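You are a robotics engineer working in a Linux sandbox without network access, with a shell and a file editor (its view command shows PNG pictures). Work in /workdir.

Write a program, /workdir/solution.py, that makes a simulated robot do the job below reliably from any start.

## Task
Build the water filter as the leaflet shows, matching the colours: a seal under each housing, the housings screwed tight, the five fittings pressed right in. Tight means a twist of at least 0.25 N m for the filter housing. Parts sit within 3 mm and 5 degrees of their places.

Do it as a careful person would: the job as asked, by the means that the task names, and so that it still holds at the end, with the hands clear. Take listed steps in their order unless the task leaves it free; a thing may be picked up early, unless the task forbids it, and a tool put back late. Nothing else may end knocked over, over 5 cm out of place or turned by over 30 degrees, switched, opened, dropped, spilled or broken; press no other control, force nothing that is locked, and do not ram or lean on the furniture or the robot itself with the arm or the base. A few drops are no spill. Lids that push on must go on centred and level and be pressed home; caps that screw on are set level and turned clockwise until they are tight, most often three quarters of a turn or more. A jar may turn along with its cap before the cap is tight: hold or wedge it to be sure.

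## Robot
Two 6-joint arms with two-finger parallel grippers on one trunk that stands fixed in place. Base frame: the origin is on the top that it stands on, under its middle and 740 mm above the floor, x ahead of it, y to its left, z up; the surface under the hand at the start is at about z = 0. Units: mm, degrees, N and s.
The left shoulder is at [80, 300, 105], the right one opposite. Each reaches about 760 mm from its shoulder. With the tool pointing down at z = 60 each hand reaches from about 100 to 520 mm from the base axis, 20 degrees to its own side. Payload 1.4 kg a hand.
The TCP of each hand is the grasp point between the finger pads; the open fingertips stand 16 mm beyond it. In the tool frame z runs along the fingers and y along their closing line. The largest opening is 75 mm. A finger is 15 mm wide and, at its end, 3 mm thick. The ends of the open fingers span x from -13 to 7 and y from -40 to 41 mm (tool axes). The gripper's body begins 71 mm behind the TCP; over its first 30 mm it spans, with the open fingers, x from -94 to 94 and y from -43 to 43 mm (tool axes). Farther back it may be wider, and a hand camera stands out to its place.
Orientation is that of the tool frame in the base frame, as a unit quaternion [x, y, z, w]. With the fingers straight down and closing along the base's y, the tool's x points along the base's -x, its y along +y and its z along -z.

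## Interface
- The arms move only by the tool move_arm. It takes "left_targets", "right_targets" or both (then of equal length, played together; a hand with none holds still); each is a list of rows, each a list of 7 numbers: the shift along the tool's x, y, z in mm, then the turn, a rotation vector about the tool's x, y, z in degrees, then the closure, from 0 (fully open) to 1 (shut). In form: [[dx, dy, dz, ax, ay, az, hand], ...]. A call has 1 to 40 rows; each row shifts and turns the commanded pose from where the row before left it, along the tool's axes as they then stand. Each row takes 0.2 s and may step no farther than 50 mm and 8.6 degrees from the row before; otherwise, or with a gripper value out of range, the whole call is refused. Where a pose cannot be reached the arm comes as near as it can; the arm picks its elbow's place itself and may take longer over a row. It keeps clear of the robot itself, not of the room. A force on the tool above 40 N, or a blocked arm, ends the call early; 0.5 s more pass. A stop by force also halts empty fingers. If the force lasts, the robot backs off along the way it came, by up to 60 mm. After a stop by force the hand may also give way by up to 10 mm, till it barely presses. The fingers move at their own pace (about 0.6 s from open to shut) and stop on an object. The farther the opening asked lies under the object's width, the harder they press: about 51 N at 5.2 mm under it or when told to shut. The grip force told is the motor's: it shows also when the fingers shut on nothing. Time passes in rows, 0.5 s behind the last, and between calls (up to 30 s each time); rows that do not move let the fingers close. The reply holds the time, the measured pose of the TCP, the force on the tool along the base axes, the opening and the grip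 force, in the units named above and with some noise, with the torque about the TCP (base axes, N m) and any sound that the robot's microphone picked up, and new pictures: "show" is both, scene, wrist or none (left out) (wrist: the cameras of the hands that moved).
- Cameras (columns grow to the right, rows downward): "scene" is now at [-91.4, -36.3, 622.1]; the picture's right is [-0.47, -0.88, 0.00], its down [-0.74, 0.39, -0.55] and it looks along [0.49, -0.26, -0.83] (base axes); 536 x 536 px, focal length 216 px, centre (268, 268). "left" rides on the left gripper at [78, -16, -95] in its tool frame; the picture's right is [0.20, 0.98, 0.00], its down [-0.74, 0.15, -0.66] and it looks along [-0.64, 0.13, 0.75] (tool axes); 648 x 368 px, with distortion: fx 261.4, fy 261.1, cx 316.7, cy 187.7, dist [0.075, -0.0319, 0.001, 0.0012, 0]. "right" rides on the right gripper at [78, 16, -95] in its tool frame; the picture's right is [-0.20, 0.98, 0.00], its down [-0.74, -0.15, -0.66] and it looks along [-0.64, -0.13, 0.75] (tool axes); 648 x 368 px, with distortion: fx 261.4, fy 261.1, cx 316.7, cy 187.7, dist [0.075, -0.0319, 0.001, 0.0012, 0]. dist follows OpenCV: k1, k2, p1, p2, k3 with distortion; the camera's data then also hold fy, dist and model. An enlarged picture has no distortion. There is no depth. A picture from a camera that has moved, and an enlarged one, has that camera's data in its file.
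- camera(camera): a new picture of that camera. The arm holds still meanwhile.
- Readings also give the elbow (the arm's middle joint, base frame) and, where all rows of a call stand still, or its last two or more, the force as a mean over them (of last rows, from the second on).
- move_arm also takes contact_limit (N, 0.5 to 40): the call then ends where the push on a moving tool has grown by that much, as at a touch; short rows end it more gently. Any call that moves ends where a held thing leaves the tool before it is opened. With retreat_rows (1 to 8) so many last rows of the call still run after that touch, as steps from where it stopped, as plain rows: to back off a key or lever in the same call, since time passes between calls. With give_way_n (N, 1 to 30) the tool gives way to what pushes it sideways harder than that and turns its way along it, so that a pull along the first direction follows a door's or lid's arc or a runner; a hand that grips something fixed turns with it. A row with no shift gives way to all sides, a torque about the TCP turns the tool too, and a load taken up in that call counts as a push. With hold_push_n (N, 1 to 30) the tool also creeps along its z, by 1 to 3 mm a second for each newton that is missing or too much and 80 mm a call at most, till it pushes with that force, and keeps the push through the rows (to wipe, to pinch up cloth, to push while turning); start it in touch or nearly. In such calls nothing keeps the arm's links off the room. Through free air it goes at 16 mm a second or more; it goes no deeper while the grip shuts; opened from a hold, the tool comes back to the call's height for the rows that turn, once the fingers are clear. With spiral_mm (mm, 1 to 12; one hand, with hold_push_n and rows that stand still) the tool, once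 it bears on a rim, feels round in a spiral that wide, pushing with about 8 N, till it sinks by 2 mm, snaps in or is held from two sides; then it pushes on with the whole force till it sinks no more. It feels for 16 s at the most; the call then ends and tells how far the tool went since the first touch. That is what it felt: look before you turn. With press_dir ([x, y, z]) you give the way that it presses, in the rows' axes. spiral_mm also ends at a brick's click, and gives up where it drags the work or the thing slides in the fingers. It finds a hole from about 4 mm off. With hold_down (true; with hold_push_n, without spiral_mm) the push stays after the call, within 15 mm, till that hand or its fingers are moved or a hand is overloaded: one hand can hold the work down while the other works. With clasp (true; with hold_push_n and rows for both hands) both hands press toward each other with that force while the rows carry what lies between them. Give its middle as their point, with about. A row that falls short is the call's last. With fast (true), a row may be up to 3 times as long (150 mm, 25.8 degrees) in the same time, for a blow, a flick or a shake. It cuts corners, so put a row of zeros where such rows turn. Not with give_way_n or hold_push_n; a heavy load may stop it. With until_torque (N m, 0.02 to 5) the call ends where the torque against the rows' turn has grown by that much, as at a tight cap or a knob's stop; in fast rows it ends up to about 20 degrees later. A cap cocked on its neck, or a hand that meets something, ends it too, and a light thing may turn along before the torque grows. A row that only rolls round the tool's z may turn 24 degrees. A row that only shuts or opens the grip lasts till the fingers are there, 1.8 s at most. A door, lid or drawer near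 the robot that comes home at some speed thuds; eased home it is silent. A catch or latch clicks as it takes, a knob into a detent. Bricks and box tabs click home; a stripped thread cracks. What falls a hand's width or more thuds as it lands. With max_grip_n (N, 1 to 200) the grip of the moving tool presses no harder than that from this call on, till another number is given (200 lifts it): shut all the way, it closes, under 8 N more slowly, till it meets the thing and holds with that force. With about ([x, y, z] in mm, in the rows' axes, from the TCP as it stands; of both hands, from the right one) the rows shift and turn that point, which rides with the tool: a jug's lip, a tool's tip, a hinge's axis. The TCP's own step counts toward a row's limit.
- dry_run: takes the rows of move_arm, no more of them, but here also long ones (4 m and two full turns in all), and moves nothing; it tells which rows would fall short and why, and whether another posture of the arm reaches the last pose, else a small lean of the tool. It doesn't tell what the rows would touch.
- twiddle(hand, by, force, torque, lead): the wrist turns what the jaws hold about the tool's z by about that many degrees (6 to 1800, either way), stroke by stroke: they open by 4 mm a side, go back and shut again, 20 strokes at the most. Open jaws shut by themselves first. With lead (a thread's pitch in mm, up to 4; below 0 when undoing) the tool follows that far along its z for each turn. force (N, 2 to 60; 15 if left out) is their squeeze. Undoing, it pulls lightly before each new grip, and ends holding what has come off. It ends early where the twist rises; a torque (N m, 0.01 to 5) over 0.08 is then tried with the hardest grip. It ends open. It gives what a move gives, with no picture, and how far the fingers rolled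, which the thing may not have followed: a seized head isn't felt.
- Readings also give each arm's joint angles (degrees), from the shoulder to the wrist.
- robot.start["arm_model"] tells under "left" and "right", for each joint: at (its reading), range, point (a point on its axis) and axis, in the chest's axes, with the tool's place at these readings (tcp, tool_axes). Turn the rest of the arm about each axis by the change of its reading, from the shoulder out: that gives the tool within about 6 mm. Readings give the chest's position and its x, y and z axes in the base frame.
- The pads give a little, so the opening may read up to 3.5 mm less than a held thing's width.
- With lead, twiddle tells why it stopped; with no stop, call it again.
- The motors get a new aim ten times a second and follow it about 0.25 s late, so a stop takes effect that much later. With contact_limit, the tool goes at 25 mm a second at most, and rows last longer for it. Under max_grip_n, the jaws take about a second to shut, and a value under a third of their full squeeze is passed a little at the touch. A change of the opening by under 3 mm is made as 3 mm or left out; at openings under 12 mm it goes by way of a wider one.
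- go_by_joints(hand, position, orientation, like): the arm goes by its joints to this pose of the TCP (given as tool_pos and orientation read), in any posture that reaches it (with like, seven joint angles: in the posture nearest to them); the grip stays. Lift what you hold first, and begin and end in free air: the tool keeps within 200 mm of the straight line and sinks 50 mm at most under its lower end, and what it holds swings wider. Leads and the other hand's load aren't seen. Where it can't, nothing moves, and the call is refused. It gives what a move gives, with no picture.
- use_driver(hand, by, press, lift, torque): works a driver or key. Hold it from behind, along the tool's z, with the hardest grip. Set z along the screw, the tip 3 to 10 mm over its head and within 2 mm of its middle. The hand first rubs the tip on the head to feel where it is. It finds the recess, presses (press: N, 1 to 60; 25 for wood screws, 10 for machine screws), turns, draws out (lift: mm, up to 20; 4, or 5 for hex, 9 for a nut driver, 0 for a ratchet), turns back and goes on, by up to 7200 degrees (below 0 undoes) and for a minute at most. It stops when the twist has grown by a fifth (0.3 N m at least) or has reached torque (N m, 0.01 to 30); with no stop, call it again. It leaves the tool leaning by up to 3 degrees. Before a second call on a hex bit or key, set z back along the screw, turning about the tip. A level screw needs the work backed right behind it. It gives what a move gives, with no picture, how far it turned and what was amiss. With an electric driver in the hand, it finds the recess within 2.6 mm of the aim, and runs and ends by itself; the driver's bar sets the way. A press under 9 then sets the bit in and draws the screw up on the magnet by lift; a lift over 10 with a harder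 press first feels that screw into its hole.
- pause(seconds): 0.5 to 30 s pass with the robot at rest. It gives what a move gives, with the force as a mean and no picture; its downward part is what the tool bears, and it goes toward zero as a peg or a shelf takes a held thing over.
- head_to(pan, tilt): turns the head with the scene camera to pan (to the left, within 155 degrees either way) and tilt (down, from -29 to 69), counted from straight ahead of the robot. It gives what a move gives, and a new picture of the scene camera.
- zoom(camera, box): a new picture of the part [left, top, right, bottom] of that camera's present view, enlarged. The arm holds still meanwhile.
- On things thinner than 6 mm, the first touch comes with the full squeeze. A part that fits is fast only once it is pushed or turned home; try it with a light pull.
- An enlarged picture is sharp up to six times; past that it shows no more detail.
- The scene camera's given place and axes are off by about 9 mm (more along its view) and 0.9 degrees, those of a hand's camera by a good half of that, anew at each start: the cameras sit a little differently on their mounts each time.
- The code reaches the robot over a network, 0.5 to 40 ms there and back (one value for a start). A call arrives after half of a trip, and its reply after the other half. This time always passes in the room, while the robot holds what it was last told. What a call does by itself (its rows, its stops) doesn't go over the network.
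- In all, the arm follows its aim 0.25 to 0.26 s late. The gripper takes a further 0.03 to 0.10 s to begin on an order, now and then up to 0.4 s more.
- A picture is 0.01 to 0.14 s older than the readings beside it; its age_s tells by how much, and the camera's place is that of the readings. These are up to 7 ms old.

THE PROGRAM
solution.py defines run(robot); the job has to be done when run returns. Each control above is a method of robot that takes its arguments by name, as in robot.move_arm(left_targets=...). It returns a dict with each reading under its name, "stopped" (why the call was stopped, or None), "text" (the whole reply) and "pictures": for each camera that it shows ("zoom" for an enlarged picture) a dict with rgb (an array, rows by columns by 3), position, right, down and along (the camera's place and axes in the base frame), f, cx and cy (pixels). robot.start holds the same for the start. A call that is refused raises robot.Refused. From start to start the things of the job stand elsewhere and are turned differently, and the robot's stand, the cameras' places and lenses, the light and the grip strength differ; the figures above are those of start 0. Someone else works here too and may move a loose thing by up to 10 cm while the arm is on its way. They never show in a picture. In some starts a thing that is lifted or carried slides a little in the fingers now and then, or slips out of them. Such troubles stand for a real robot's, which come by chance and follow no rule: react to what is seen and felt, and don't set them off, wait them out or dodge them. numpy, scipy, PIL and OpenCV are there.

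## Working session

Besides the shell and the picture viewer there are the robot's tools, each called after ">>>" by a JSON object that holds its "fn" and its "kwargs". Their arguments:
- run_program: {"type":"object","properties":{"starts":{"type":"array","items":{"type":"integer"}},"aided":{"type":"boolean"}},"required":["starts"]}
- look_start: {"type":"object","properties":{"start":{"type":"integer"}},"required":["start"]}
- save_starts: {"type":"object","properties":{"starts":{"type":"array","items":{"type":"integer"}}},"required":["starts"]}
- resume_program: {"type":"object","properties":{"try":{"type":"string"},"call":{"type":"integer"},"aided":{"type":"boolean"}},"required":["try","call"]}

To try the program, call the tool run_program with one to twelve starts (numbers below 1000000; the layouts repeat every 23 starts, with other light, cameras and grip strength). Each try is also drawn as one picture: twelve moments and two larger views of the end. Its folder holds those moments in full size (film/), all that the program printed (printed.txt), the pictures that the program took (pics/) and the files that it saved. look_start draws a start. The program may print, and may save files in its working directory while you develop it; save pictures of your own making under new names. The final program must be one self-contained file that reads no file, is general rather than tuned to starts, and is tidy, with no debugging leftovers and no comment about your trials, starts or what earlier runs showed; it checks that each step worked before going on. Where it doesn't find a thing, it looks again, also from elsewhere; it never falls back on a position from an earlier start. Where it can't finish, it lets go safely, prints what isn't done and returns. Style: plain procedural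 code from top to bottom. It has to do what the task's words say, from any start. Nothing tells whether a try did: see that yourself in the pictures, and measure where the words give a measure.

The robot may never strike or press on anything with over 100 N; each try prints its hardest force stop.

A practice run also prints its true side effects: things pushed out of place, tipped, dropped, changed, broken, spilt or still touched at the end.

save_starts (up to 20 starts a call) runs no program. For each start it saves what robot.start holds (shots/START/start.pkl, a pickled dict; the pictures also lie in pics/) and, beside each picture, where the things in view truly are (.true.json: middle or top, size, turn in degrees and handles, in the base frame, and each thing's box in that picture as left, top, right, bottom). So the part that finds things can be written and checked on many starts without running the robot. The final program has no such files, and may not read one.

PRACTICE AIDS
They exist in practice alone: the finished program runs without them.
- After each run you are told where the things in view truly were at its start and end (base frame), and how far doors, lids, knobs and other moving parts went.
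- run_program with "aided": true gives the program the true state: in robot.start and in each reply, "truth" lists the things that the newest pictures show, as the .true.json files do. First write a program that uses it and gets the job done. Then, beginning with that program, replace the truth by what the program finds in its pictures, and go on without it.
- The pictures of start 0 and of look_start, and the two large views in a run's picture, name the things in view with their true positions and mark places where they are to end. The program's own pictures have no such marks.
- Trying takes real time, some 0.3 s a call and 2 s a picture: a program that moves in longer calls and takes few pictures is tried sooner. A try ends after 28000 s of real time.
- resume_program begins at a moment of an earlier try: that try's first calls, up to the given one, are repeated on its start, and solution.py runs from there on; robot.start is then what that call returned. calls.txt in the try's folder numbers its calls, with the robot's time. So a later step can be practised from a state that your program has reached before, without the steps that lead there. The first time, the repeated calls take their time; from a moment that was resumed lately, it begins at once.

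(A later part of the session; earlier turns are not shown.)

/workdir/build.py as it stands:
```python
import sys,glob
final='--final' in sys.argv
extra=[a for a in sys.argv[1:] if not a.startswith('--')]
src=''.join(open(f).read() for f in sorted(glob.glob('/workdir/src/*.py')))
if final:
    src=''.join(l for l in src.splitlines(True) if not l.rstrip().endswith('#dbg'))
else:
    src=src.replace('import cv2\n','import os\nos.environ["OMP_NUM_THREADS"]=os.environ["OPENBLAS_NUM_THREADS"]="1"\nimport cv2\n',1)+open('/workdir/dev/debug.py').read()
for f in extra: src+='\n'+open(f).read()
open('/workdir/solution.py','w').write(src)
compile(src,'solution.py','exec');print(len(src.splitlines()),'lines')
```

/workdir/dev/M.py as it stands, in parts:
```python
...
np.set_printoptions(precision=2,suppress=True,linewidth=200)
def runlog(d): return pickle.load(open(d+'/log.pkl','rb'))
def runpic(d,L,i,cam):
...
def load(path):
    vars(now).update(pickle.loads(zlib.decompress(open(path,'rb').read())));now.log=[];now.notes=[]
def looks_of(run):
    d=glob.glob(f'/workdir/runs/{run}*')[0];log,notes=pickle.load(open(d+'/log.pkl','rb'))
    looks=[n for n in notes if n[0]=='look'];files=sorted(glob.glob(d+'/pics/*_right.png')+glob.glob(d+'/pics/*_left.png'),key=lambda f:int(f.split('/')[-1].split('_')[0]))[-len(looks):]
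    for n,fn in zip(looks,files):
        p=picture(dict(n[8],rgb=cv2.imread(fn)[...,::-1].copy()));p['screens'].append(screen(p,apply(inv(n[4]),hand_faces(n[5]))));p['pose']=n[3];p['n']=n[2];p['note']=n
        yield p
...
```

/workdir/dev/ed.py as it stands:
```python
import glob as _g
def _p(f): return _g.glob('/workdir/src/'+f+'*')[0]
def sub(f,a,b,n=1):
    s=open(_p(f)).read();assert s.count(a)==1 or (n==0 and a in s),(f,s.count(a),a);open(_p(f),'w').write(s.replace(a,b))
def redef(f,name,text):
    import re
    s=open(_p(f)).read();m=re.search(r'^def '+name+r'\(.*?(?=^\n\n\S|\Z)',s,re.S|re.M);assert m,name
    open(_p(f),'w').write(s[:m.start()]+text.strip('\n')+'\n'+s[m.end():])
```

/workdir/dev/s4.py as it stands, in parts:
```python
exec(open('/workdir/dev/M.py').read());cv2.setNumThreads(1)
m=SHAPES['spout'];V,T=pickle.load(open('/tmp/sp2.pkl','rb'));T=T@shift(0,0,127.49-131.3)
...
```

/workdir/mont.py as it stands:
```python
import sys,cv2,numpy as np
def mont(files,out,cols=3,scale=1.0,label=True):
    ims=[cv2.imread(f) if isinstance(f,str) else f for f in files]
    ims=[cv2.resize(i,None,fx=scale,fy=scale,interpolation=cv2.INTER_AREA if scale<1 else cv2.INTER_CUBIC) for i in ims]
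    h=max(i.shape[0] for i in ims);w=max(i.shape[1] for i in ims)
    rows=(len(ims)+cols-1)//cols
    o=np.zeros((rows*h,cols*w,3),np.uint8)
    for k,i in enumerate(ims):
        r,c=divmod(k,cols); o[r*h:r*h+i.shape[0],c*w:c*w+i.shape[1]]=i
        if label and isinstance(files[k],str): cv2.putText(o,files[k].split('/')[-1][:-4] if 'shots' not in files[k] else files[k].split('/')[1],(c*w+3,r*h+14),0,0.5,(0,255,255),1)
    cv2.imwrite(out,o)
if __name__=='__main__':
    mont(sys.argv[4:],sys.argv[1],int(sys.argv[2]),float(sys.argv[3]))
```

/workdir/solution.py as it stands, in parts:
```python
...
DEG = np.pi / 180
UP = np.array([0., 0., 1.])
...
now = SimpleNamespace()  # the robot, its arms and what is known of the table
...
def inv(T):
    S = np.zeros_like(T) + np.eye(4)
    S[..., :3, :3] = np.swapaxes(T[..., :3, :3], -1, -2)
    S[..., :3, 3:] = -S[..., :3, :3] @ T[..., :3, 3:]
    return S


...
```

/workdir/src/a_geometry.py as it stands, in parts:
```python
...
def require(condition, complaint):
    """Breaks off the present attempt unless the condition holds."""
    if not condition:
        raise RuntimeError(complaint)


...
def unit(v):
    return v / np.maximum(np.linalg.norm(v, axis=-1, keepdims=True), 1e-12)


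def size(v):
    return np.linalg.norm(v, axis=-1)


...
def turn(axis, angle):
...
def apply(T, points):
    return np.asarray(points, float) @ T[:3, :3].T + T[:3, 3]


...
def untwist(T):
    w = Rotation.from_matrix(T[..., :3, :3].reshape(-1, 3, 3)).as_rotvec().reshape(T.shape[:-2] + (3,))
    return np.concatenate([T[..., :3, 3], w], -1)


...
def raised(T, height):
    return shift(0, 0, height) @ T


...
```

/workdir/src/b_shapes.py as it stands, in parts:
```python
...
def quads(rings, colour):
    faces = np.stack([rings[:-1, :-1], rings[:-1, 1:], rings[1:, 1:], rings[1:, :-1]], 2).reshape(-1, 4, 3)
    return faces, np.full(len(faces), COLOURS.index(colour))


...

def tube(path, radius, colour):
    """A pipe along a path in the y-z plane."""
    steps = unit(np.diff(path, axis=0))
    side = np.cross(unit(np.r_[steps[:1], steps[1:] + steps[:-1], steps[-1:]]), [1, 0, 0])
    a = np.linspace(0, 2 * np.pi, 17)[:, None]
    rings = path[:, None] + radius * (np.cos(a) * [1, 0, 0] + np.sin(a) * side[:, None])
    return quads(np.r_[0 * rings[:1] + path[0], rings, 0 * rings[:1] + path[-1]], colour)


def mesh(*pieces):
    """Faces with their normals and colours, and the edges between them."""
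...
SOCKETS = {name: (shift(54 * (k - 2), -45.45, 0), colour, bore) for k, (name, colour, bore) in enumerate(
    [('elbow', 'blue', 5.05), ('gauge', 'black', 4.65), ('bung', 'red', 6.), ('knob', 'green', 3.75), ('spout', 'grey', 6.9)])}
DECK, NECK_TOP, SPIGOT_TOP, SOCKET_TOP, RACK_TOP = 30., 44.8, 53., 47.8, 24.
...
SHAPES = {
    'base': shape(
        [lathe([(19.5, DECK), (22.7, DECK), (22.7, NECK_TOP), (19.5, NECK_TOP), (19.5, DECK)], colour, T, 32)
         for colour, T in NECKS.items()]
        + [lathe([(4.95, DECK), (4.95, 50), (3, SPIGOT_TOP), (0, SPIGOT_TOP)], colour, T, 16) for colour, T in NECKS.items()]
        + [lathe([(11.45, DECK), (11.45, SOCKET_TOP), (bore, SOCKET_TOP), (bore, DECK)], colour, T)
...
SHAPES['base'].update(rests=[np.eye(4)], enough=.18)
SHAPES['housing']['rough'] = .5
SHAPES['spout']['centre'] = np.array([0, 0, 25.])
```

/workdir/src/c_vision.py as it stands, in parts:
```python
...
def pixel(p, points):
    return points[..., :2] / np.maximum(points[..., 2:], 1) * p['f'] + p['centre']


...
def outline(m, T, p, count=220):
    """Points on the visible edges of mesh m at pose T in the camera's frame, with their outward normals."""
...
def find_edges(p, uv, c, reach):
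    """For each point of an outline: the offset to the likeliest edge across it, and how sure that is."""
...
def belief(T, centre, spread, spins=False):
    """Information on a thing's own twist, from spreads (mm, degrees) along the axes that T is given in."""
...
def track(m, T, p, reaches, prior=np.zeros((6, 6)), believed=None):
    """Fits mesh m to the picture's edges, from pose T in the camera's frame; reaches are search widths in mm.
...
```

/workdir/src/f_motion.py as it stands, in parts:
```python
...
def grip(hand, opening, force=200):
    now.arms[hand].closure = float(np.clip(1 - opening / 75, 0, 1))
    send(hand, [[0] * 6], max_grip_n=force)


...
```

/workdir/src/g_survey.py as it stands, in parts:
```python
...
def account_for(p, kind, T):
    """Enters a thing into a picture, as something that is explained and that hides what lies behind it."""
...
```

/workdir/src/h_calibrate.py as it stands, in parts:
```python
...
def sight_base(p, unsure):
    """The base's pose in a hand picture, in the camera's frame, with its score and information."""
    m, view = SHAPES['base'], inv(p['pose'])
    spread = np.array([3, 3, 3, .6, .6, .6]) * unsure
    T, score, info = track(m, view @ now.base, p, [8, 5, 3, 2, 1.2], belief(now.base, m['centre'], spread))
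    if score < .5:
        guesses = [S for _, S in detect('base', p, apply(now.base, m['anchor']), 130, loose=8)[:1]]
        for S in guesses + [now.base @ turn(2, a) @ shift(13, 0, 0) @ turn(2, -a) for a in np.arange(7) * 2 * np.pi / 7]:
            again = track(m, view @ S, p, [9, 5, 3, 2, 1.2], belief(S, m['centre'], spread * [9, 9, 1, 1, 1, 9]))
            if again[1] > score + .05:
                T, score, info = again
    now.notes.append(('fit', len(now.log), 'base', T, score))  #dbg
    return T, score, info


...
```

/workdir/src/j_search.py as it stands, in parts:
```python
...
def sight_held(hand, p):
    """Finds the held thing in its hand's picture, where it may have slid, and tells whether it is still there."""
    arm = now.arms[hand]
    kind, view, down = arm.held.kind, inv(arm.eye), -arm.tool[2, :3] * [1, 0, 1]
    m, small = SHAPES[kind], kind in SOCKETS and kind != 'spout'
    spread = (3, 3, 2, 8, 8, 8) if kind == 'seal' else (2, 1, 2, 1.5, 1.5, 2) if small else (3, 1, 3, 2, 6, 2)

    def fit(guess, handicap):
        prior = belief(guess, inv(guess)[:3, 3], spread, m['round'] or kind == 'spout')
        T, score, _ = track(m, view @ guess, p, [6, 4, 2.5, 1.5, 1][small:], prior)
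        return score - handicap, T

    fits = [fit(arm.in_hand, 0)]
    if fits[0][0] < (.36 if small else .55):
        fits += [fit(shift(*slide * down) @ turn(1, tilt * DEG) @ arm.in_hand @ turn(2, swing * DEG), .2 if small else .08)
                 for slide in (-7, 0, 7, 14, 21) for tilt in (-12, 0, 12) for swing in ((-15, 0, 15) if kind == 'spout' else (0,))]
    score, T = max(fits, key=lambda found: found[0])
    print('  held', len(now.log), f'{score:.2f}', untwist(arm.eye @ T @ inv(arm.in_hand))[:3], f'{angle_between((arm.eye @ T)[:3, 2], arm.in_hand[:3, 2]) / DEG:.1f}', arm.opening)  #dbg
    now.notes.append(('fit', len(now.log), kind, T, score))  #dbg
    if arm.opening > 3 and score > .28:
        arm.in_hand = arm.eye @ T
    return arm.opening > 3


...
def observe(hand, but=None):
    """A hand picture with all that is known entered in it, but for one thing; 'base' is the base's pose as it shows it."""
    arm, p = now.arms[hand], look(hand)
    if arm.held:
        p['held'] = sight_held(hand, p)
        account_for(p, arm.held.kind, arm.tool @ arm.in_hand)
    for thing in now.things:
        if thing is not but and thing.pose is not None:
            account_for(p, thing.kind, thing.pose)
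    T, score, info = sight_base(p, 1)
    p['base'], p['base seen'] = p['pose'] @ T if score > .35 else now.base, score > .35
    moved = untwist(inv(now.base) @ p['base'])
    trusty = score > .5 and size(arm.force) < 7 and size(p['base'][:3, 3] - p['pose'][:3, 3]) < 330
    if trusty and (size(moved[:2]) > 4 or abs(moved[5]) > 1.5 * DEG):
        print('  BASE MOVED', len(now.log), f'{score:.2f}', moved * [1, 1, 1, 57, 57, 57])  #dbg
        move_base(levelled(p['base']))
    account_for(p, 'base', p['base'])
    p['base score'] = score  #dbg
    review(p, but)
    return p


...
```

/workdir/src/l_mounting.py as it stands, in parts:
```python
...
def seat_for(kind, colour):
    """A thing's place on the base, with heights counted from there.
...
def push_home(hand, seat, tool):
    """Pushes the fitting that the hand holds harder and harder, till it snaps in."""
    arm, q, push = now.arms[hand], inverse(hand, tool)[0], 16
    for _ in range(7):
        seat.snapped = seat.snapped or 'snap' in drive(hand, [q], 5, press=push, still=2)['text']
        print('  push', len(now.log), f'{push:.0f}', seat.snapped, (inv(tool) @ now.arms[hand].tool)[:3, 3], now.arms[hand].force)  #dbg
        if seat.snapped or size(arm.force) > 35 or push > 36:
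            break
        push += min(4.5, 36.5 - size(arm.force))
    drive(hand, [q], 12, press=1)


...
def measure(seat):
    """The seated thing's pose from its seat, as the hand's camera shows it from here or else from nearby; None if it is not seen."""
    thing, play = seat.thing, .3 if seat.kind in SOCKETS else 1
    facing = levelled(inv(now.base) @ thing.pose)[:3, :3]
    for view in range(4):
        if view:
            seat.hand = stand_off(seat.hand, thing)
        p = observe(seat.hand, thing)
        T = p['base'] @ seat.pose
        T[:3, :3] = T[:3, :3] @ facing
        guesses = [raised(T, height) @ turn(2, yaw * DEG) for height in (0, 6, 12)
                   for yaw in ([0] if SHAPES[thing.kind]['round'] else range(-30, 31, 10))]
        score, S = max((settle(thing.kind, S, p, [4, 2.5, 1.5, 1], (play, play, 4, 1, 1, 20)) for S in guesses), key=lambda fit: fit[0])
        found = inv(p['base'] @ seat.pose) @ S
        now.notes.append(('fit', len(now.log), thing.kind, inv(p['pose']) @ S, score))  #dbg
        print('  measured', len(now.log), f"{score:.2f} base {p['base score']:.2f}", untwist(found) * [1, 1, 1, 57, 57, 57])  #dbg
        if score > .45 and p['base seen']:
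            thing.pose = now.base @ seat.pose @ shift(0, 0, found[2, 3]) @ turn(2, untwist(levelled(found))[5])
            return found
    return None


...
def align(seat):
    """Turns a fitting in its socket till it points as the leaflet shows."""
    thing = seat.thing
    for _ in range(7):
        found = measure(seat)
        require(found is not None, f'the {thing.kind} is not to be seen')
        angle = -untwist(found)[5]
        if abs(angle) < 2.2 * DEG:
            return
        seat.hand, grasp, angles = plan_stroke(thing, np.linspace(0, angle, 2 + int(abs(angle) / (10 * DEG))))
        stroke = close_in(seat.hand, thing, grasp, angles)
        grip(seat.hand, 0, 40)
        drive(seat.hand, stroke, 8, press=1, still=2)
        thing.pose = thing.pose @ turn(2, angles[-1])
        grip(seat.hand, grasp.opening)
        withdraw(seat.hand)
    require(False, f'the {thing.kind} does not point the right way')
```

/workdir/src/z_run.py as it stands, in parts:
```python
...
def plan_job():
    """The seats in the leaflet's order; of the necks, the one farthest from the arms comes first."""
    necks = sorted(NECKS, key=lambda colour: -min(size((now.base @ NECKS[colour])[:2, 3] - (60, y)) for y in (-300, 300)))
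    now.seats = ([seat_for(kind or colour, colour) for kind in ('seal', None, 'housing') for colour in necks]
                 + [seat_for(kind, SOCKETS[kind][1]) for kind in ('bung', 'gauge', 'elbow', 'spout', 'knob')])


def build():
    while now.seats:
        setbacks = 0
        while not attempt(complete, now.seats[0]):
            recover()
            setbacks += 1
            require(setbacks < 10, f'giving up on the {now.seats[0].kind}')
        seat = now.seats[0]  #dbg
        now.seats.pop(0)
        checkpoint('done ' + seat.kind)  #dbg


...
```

View /tmp/a.png

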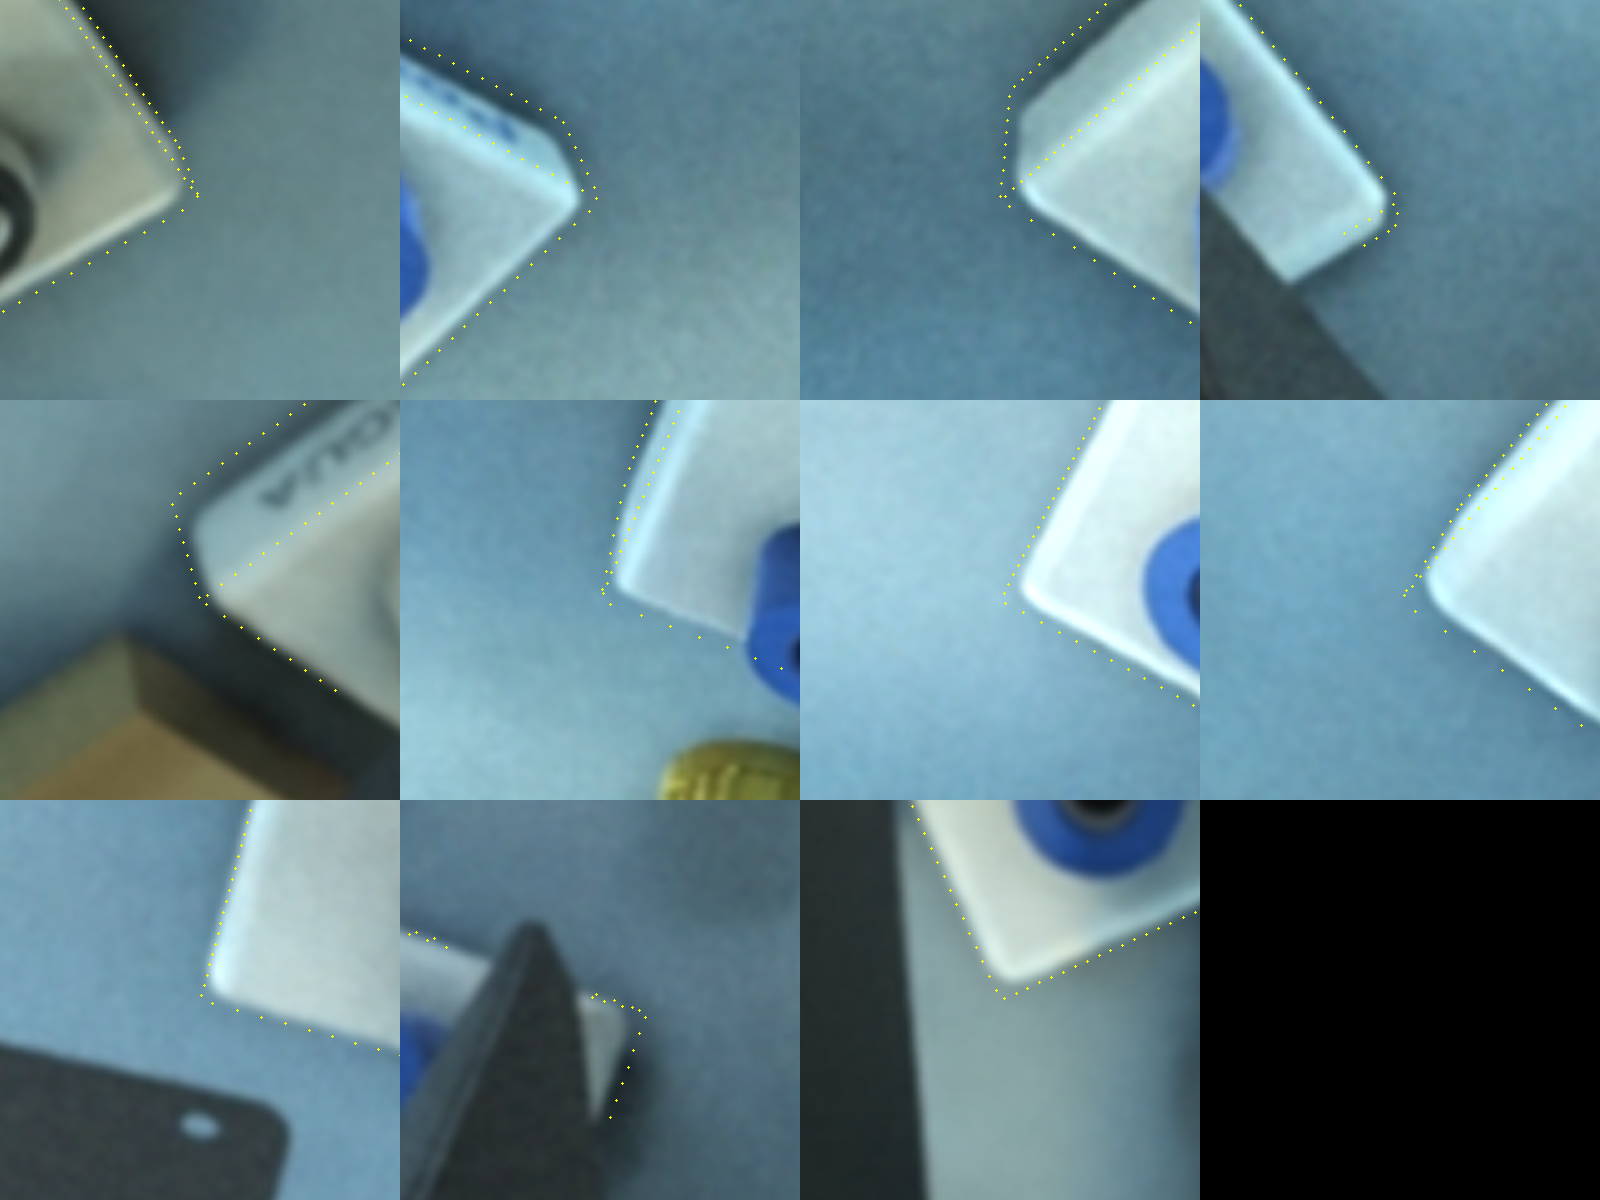

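```bash
cd /workdir; cat > /tmp/t.py <<'E'
exec(open('/workdir/dev/M.py').read())
def slab(half,r,colour):
    a=(np.arange(16)-np.arange(16)//4)[[*range(16),0]]*np.pi/6
    corner=np.repeat([(1,1),(-1,1),(-1,-1),(1,-1),(1,1)],4,0)[:17]*(np.array(half[:2])-r)
    rings=[np.c_[corner+r*np.cos(b)*np.c_[np.cos(a),np.sin(a)],np.full(17,z+r*np.sin(b))] for z,bs in ((r,(-90,-60,-30,0)),(half[2]-r,(0,30,60,90))) for b in np.radians(bs)]
    return quads(np.array(rings+[rings[-1]*[0,0,1]]),colour)
deck=mesh(slab((135,68,30),3.5,'grey'))
rows=[]
for run in ('029_start18','029_start7','029_start9','029_start14','036_start13','036_start0'):
    d='runs/'+run;log,notes=pickle.load(open(d+'/log.pkl','rb'))
    fits={n[1]:n for n in notes if n[0]=='fit' and n[2]=='base'}
    k=0
    for p in looks_of(run):
        f=fits.get(p['n'])
        if f and f[4]>.66:
            T=f[3];c=outline(deck,T,p)
            if len(c['points'])<20: continue
            at=apply(T,c['points']);sc=p['f']/size(at)
            off,sure=find_edges(p,pixel(p,at),c,3.*np.median(sc))
            # 3d normal of the silhouette
            n3=np.c_[c['normal'],-(c['normal']*at[:,:2]).sum(1)/at[:,2]];mm=off*at[:,2]/p['f']/size(n3);n3=unit(n3)@T[:3,:3]
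            rows+=list(np.c_[n3,mm,sure,c['points']][sure>.7]);k+=1
        if k>=25:break
R=np.array(rows);print(len(R));n=R[:,:3]
A=np.c_[np.maximum(n,0),np.maximum(-n,0),1-abs(n).sum(1)]
f=least_squares(lambda x:A@x-R[:,3],np.zeros(7),loss='cauchy',f_scale=.4);print(f.x,np.median(abs(f.fun)),np.mean(abs(f.fun)<.7))
E
python /tmp/t.py
```

```text
18991
[ 0.11  0.4   0.45 -0.07 -0.3  -5.46  0.78] 0.17945466685956535 0.8640935179822021
```

```bash
cd /workdir; cat > /tmp/e.py <<'E'
exec(open('/workdir/dev/ed.py').read())
sub('b','''def tube(path''','''def slab(low, high, r, colour):
    """A block with its edges rounded to the radius r."""
    k = np.r_[:16, 0]
    a, (x0, y0, z0), (x1, y1, z1) = (k - k // 4) * np.pi / 6, np.add(low, r), np.subtract(high, r)
    corners = np.array([(x1, y1), (x0, y1), (x0, y0), (x1, y0)])[k // 4]
    rings = [np.c_[corners + r * np.cos(b) * np.c_[np.cos(a), np.sin(a)], 0 * a + z + r * np.sin(b)]
             for z, first in ((z0, -90), (z1, 0)) for b in np.radians([first, first + 30, first + 60, first + 90])]
    return quads(np.array(rings + [rings[-1] * UP]), colour)


def tube(path''')
sub('b','''SHAPES['housing']['rough']''','''WHOLE_BASE = dict(SHAPES['base'], **mesh(slab((-135, -67.7, 5.5), (135, 68.4, DECK + .3), 4.2, 'grey'),
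                                         (SHAPES['base']['faces'], SHAPES['base']['colour'])))
WHOLE_BASE['enough'] = .25
SHAPES['housing']['rough']''')
E
python /tmp/e.py; cat > /tmp/t.py <<'E'
exec(open('/workdir/dev/M.py').read())
def test(run,state,sel):
    load(f'runs/{run}/state_{state}.pkl');out=[]
    for p in looks_of(run):
        if not sel[0]<=p['n']<=sel[1]: continue
        n=p['note']
        if n[6]: account_for(p,n[6],p['pose']@inv(n[4])@n[7])
        for th in now.things:
            if th.pose is not None: account_for(p,th.kind,th.pose)
        res=[]
        for m in (SHAPES['base'],WHOLE_BASE):
            t=time.time()
            T,s,info=track(m,inv(p['pose'])@now.base,p,[8,5,3,2,1.2],belief(now.base,m['centre'],np.array([3,3,3,.6,.6,.6])))
            res+=[f'{s:.2f}',np.round(untwist(inv(now.base)@p['pose']@T)*[1,1,1,57,57,57],1),f'{time.time()-t:.2f}']
        print(p['n'],n[1],*res)
test('042_start22',1301,(1300,1380))
test('042_start22',1133,(1133,1160))
E
python /tmp/t.py
```

```text
1301 right 0.00 [-0. -0.  0.  0.  0.  0.] 0.00 0.68 [-0.1  1.3  1.1 -0.3  0.1  0.2] 0.05
1303 right 0.35 [-0.6 -1.3  2.5 -0.1  0.1  0. ] 0.04 0.57 [-2.4 -1.7  0.6 -0.4  0.4  0.2] 0.06
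1304 right 0.23 [-0.6 -1.5  1.4 -0.   0.1 -0. ] 0.05 0.58 [-2.4 -1.7  0.6 -0.4  0.4  0.2] 0.05
1306 right 0.00 [-0.6 -2.1  2.5 -0.1 -0.2 -0.2] 0.02 0.56 [-2.  -1.7  0.5 -0.3  0.3  0.2] 0.06
1309 right 0.27 [-0.6 -1.   1.7 -0.   0.1  0.1] 0.05 0.53 [-2.5 -1.2  0.4 -0.3  0.4  0.2] 0.06
1310 right 0.31 [-1.1 -1.5  1.5 -0.   0.1 -0.1] 0.04 0.53 [-2.5 -1.2  0.4 -0.4  0.4  0.2] 0.06
1312 right 0.00 [-1.  -2.2  2.6 -0.1 -0.3 -0.1] 0.02 0.55 [-2.1 -1.9  0.6 -0.4  0.3  0.3] 0.07
1315 right 0.00 [-0. -0.  0.  0.  0.  0.] 0.00 0.00 [-0. -0.  0.  0.  0.  0.] 0.00
1319 right 0.00 [-0. -0.  0.  0.  0.  0.] 0.00 0.00 [-0. -0.  0.  0.  0.  0.] 0.00
1324 left 0.00 [ 0.  0. -0.  0.  0.  0.] 0.01 0.00 [ 0.  0. -0.  0.  0.  0.] 0.02
1330 left 0.00 [0. 0. 0. 0. 0. 0.] 0.01 0.00 [0. 0. 0. 0. 0. 0.] 0.01
1332 left 0.60 [ 0.1 -0.4  0.3 -0.  -0.1 -0.1] 0.04 0.62 [-0.3 -0.8  0.4 -0.3  0.  -0. ] 0.04
1334 left 0.56 [ 0.5 -0.7  0.9 -0.2 -0.2 -0.1] 0.05 0.61 [ 0.2 -0.9  0.8 -0.3 -0.  -0.1] 0.05
1340 left 0.49 [-1.3 -1.7 -2.3  0.1 -0.1 -0.2] 0.04 0.51 [-1.5 -1.7 -2.1 -0.2  0.9 -0.5] 0.05
1343 left 0.57 [ 0.4  0.   0.9 -0.1 -0.1 -0.2] 0.05 0.55 [ 0.2 -0.2  0.8 -0.3  0.  -0.2] 0.05
1348 left 0.43 [-0.  -0.5 -1.3 -0.3  1.  -0.9] 0.04 0.43 [-1.6 -1.2 -1.  -0.3  1.2 -0.8] 0.04
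1351 left 0.53 [-0.6 -0.8  0.6  0.1 -0.2 -0.2] 0.07 0.51 [-0.6 -0.9  0.5  0.  -0.1 -0.2] 0.05
1354 left 0.50 [-0.6  0.4  0.5 -0.   0.1 -0.2] 0.07 0.50 [-0.7  0.2  0.1 -0.4  0.1 -0.1] 0.08
1362 right 0.25 [-1.2 -0.6  1.7 -0.  -0.  -0.1] 0.04 0.40 [-2.7 -0.8  1.9 -0.1  0.1  0.2] 0.05
1372 right 0.35 [-0.9 -0.8  0.9 -0.  -0.  -0.2] 0.03 0.55 [-1.6 -1.3  0.5 -0.1 -0.1  0.2] 0.05
1374 right 0.45 [-0.8 -1.3 -0.5  0.1 -0.   0.1] 0.03 0.60 [-0.6 -2.3 -0.4 -0.5  0.1  0.1] 0.05
1133 right 0.19 [ 0.4 -1.2 -0.4  0.   0.  -0.1] 0.05 0.45 [-1.4 -1.9 -2.6 -0.1  0.2  0. ] 0.06
1135 right 0.58 [-0.8 -2.7  1.   0.  -0.  -0.1] 0.04 0.68 [-1.1 -2.9 -0.1 -0.   0.   0.1] 0.06
1137 right 0.60 [-1.6 -3.5  1.1  0.  -0.   0.1] 0.04 0.73 [-1.8 -3.9  0.4 -0.1  0.1  0.2] 0.06
1143 right 0.61 [ 0.2 -2.3 -0.4  0.   0.1 -0. ] 0.03 0.76 [ 0.4 -2.5 -2.  -0.2 -0.1  0.1] 0.06
1146 right 0.62 [-1.5 -3.1  1.1  0.  -0.1 -0. ] 0.03 0.75 [-1.7 -3.4  0.3 -0.1  0.   0.2] 0.06
1149 right 0.61 [ 0.3 -2.3 -0.7  0.1  0.1  0.1] 0.03 0.73 [ 0.5 -2.5 -2.3 -0.2 -0.2  0.1] 0.06
1152 right 0.59 [-1.2 -3.6  0.9  0.  -0.   0. ] 0.03 0.72 [-1.2 -4.  -0.  -0.2 -0.1  0.2] 0.06
1157 right 0.53 [-0.7 -3.  -0.6  0.1  0.   0.2] 0.04 0.68 [-0.7 -3.3 -2.4 -0.1 -0.1  0.4] 0.06
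1160 right 0.57 [-1.6 -3.3  1.1  0.  -0.1  0. ] 0.04 0.69 [-1.8 -3.5  0.5 -0.1  0.   0.1] 0.06
```

```bash
cd /workdir; cat > /tmp/e.py <<'E'
exec(open('/workdir/dev/ed.py').read())
sub('h',"m, view = SHAPES['base'], inv(p['pose'])","m, view = WHOLE_BASE, inv(p['pose'])")
sub('j','''    trusty = score > .5 and size(arm.force) < 7 and size(p['base'][:3, 3] - p['pose'][:3, 3]) < 330
''','''    doubt = np.diag(np.linalg.inv(info[np.ix_([0, 1, 5], [0, 1, 5])] + 1e-6 * np.eye(3))) ** .5 / [.5, .5, .25 * DEG]
    trusty = score > .5 and doubt.max() < 1 and size(arm.force) < 7 and size(p['base'][:3, 3] - p['pose'][:3, 3]) < 330
''')
sub('j','''    spread = (3, 3, 2, 8, 8, 8) if kind == 'seal' else (2, 1, 2, 1.5, 1.5, 2) if small else (3, 1, 3, 2, 6, 2)''','''    spread = (3, 3, 2, 8, 8, 8) if kind == 'seal' else (2, 1, 2, 1.5, 1.5, 2) if kind in SOCKETS else (3, 1, 3, 2, 6, 2)''')
sub('l','''        guesses = [raised(T, height) @ turn(2, yaw * DEG) for height in (0, 6, 12)
                   for yaw in ([0] if SHAPES[thing.kind]['round'] else range(-30, 31, 10))]''','''        yaws = [0] if SHAPES[thing.kind]['round'] else range(-40 - 40 * view, 41 + 40 * view, 10)
        guesses = [raised(T, height) @ turn(2, yaw * DEG) for height in (0, 6, 12) for yaw in yaws]''')
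sub('l','''    for _ in range(7):
        found = measure(seat)''','''    for _ in range(9):
        found = measure(seat)''')
sub('l',"grip(seat.hand, 0, 40)","grip(seat.hand, 0)")
sub('z','''    now.seats = ([seat_for(kind or colour, colour) for kind in ('seal', None, 'housing') for colour in necks]
                 + [seat_for(kind, SOCKETS[kind][1]) for kind in ('bung', 'gauge', 'elbow', 'spout', 'knob')])''','''    fittings = [seat_for(kind, SOCKETS[kind][1]) for kind in ('bung', 'gauge', 'elbow', 'spout', 'knob')]
    now.seats = [seat_for(kind or colour, colour) for kind in ('seal', None, 'housing') for colour in necks] + fittings
    now.seats += [seat for seat in fittings if not SHAPES[seat.kind]['round']]  # a last look at which way they point''')
sub('z','''            setbacks += 1
''','''            setbacks += 1
            require(len(now.log) < 2600, 'too long')  #dbg
''')
E
python /tmp/e.py; cat dev/debug.py; python build.py
```

```text
import pickle, time, traceback, zlib
cv2.setNumThreads(1)
np.set_printoptions(precision=1, suppress=True, linewidth=200)


def state():
    d = {k: v for k, v in vars(now).items() if k not in ('robot', 'log', 'notes')}
    if 'scene' in d:
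        d['scene'] = {k: v for k, v in d['scene'].items() if k not in ('image', 'screens', 'known')}
    return zlib.compress(pickle.dumps(d), 1)


def checkpoint(name=''):
    n = len(now.log)
    open(f'state_{n}.pkl', 'wb').write(state())
    print('==', n, name, 'cpu %.0f' % time.process_time(), 't %.0f' % max([l[2].get('time_s', 0) for l in now.log if l] + [0]), flush=True)


def dump():
    pickle.dump((now.log, now.notes), open('log.pkl', 'wb'))


def restore(robot, path):
    vars(now).update(pickle.loads(zlib.decompress(open(path, 'rb').read())))
    now.robot, now.notes = robot, []
    vars(now).setdefault('stale', False)
    for seat in now.seats:
        vars(seat).update(vars(seat_for(seat.kind, seat.colour)), **{k: v for k, v in vars(seat).items() if k in ('thing', 'snapped', 'turned', 'hand', 'sits', 'tight')})
    now.log = [None] * int(path.split('_')[-1][:-4])
    take_readings(robot.start)


def quietly(job):
    """Sends the debug prints to trace.txt and shows only the setbacks."""
    import sys
    out, sys.stdout = sys.stdout, open('trace.txt', 'w', buffering=1)
    try:
        job()
    except BaseException:
        print('CRASH', ' | '.join(l.strip() for l in traceback.format_exc().splitlines() if not set(l) <= set(' ~^'))[-600:])
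    finally:
        sys.stdout = out
        dump()
        lines = [l for l in open('trace.txt') if l.startswith(('Setback', 'Not done', 'CRASH'))]
        print(''.join([l[9:] for l in lines if l.startswith('Setback')][:6] + [l for l in lines if l.startswith('Not')][:1] + [l for l in lines if l.startswith('CRASH')]), 'calls', len(now.log), 'cpu %.0f' % time.process_time())


if 'run' in globals():
    real_run = run

    def run(robot):
        quietly(lambda: real_run(robot))
2143 lines
```

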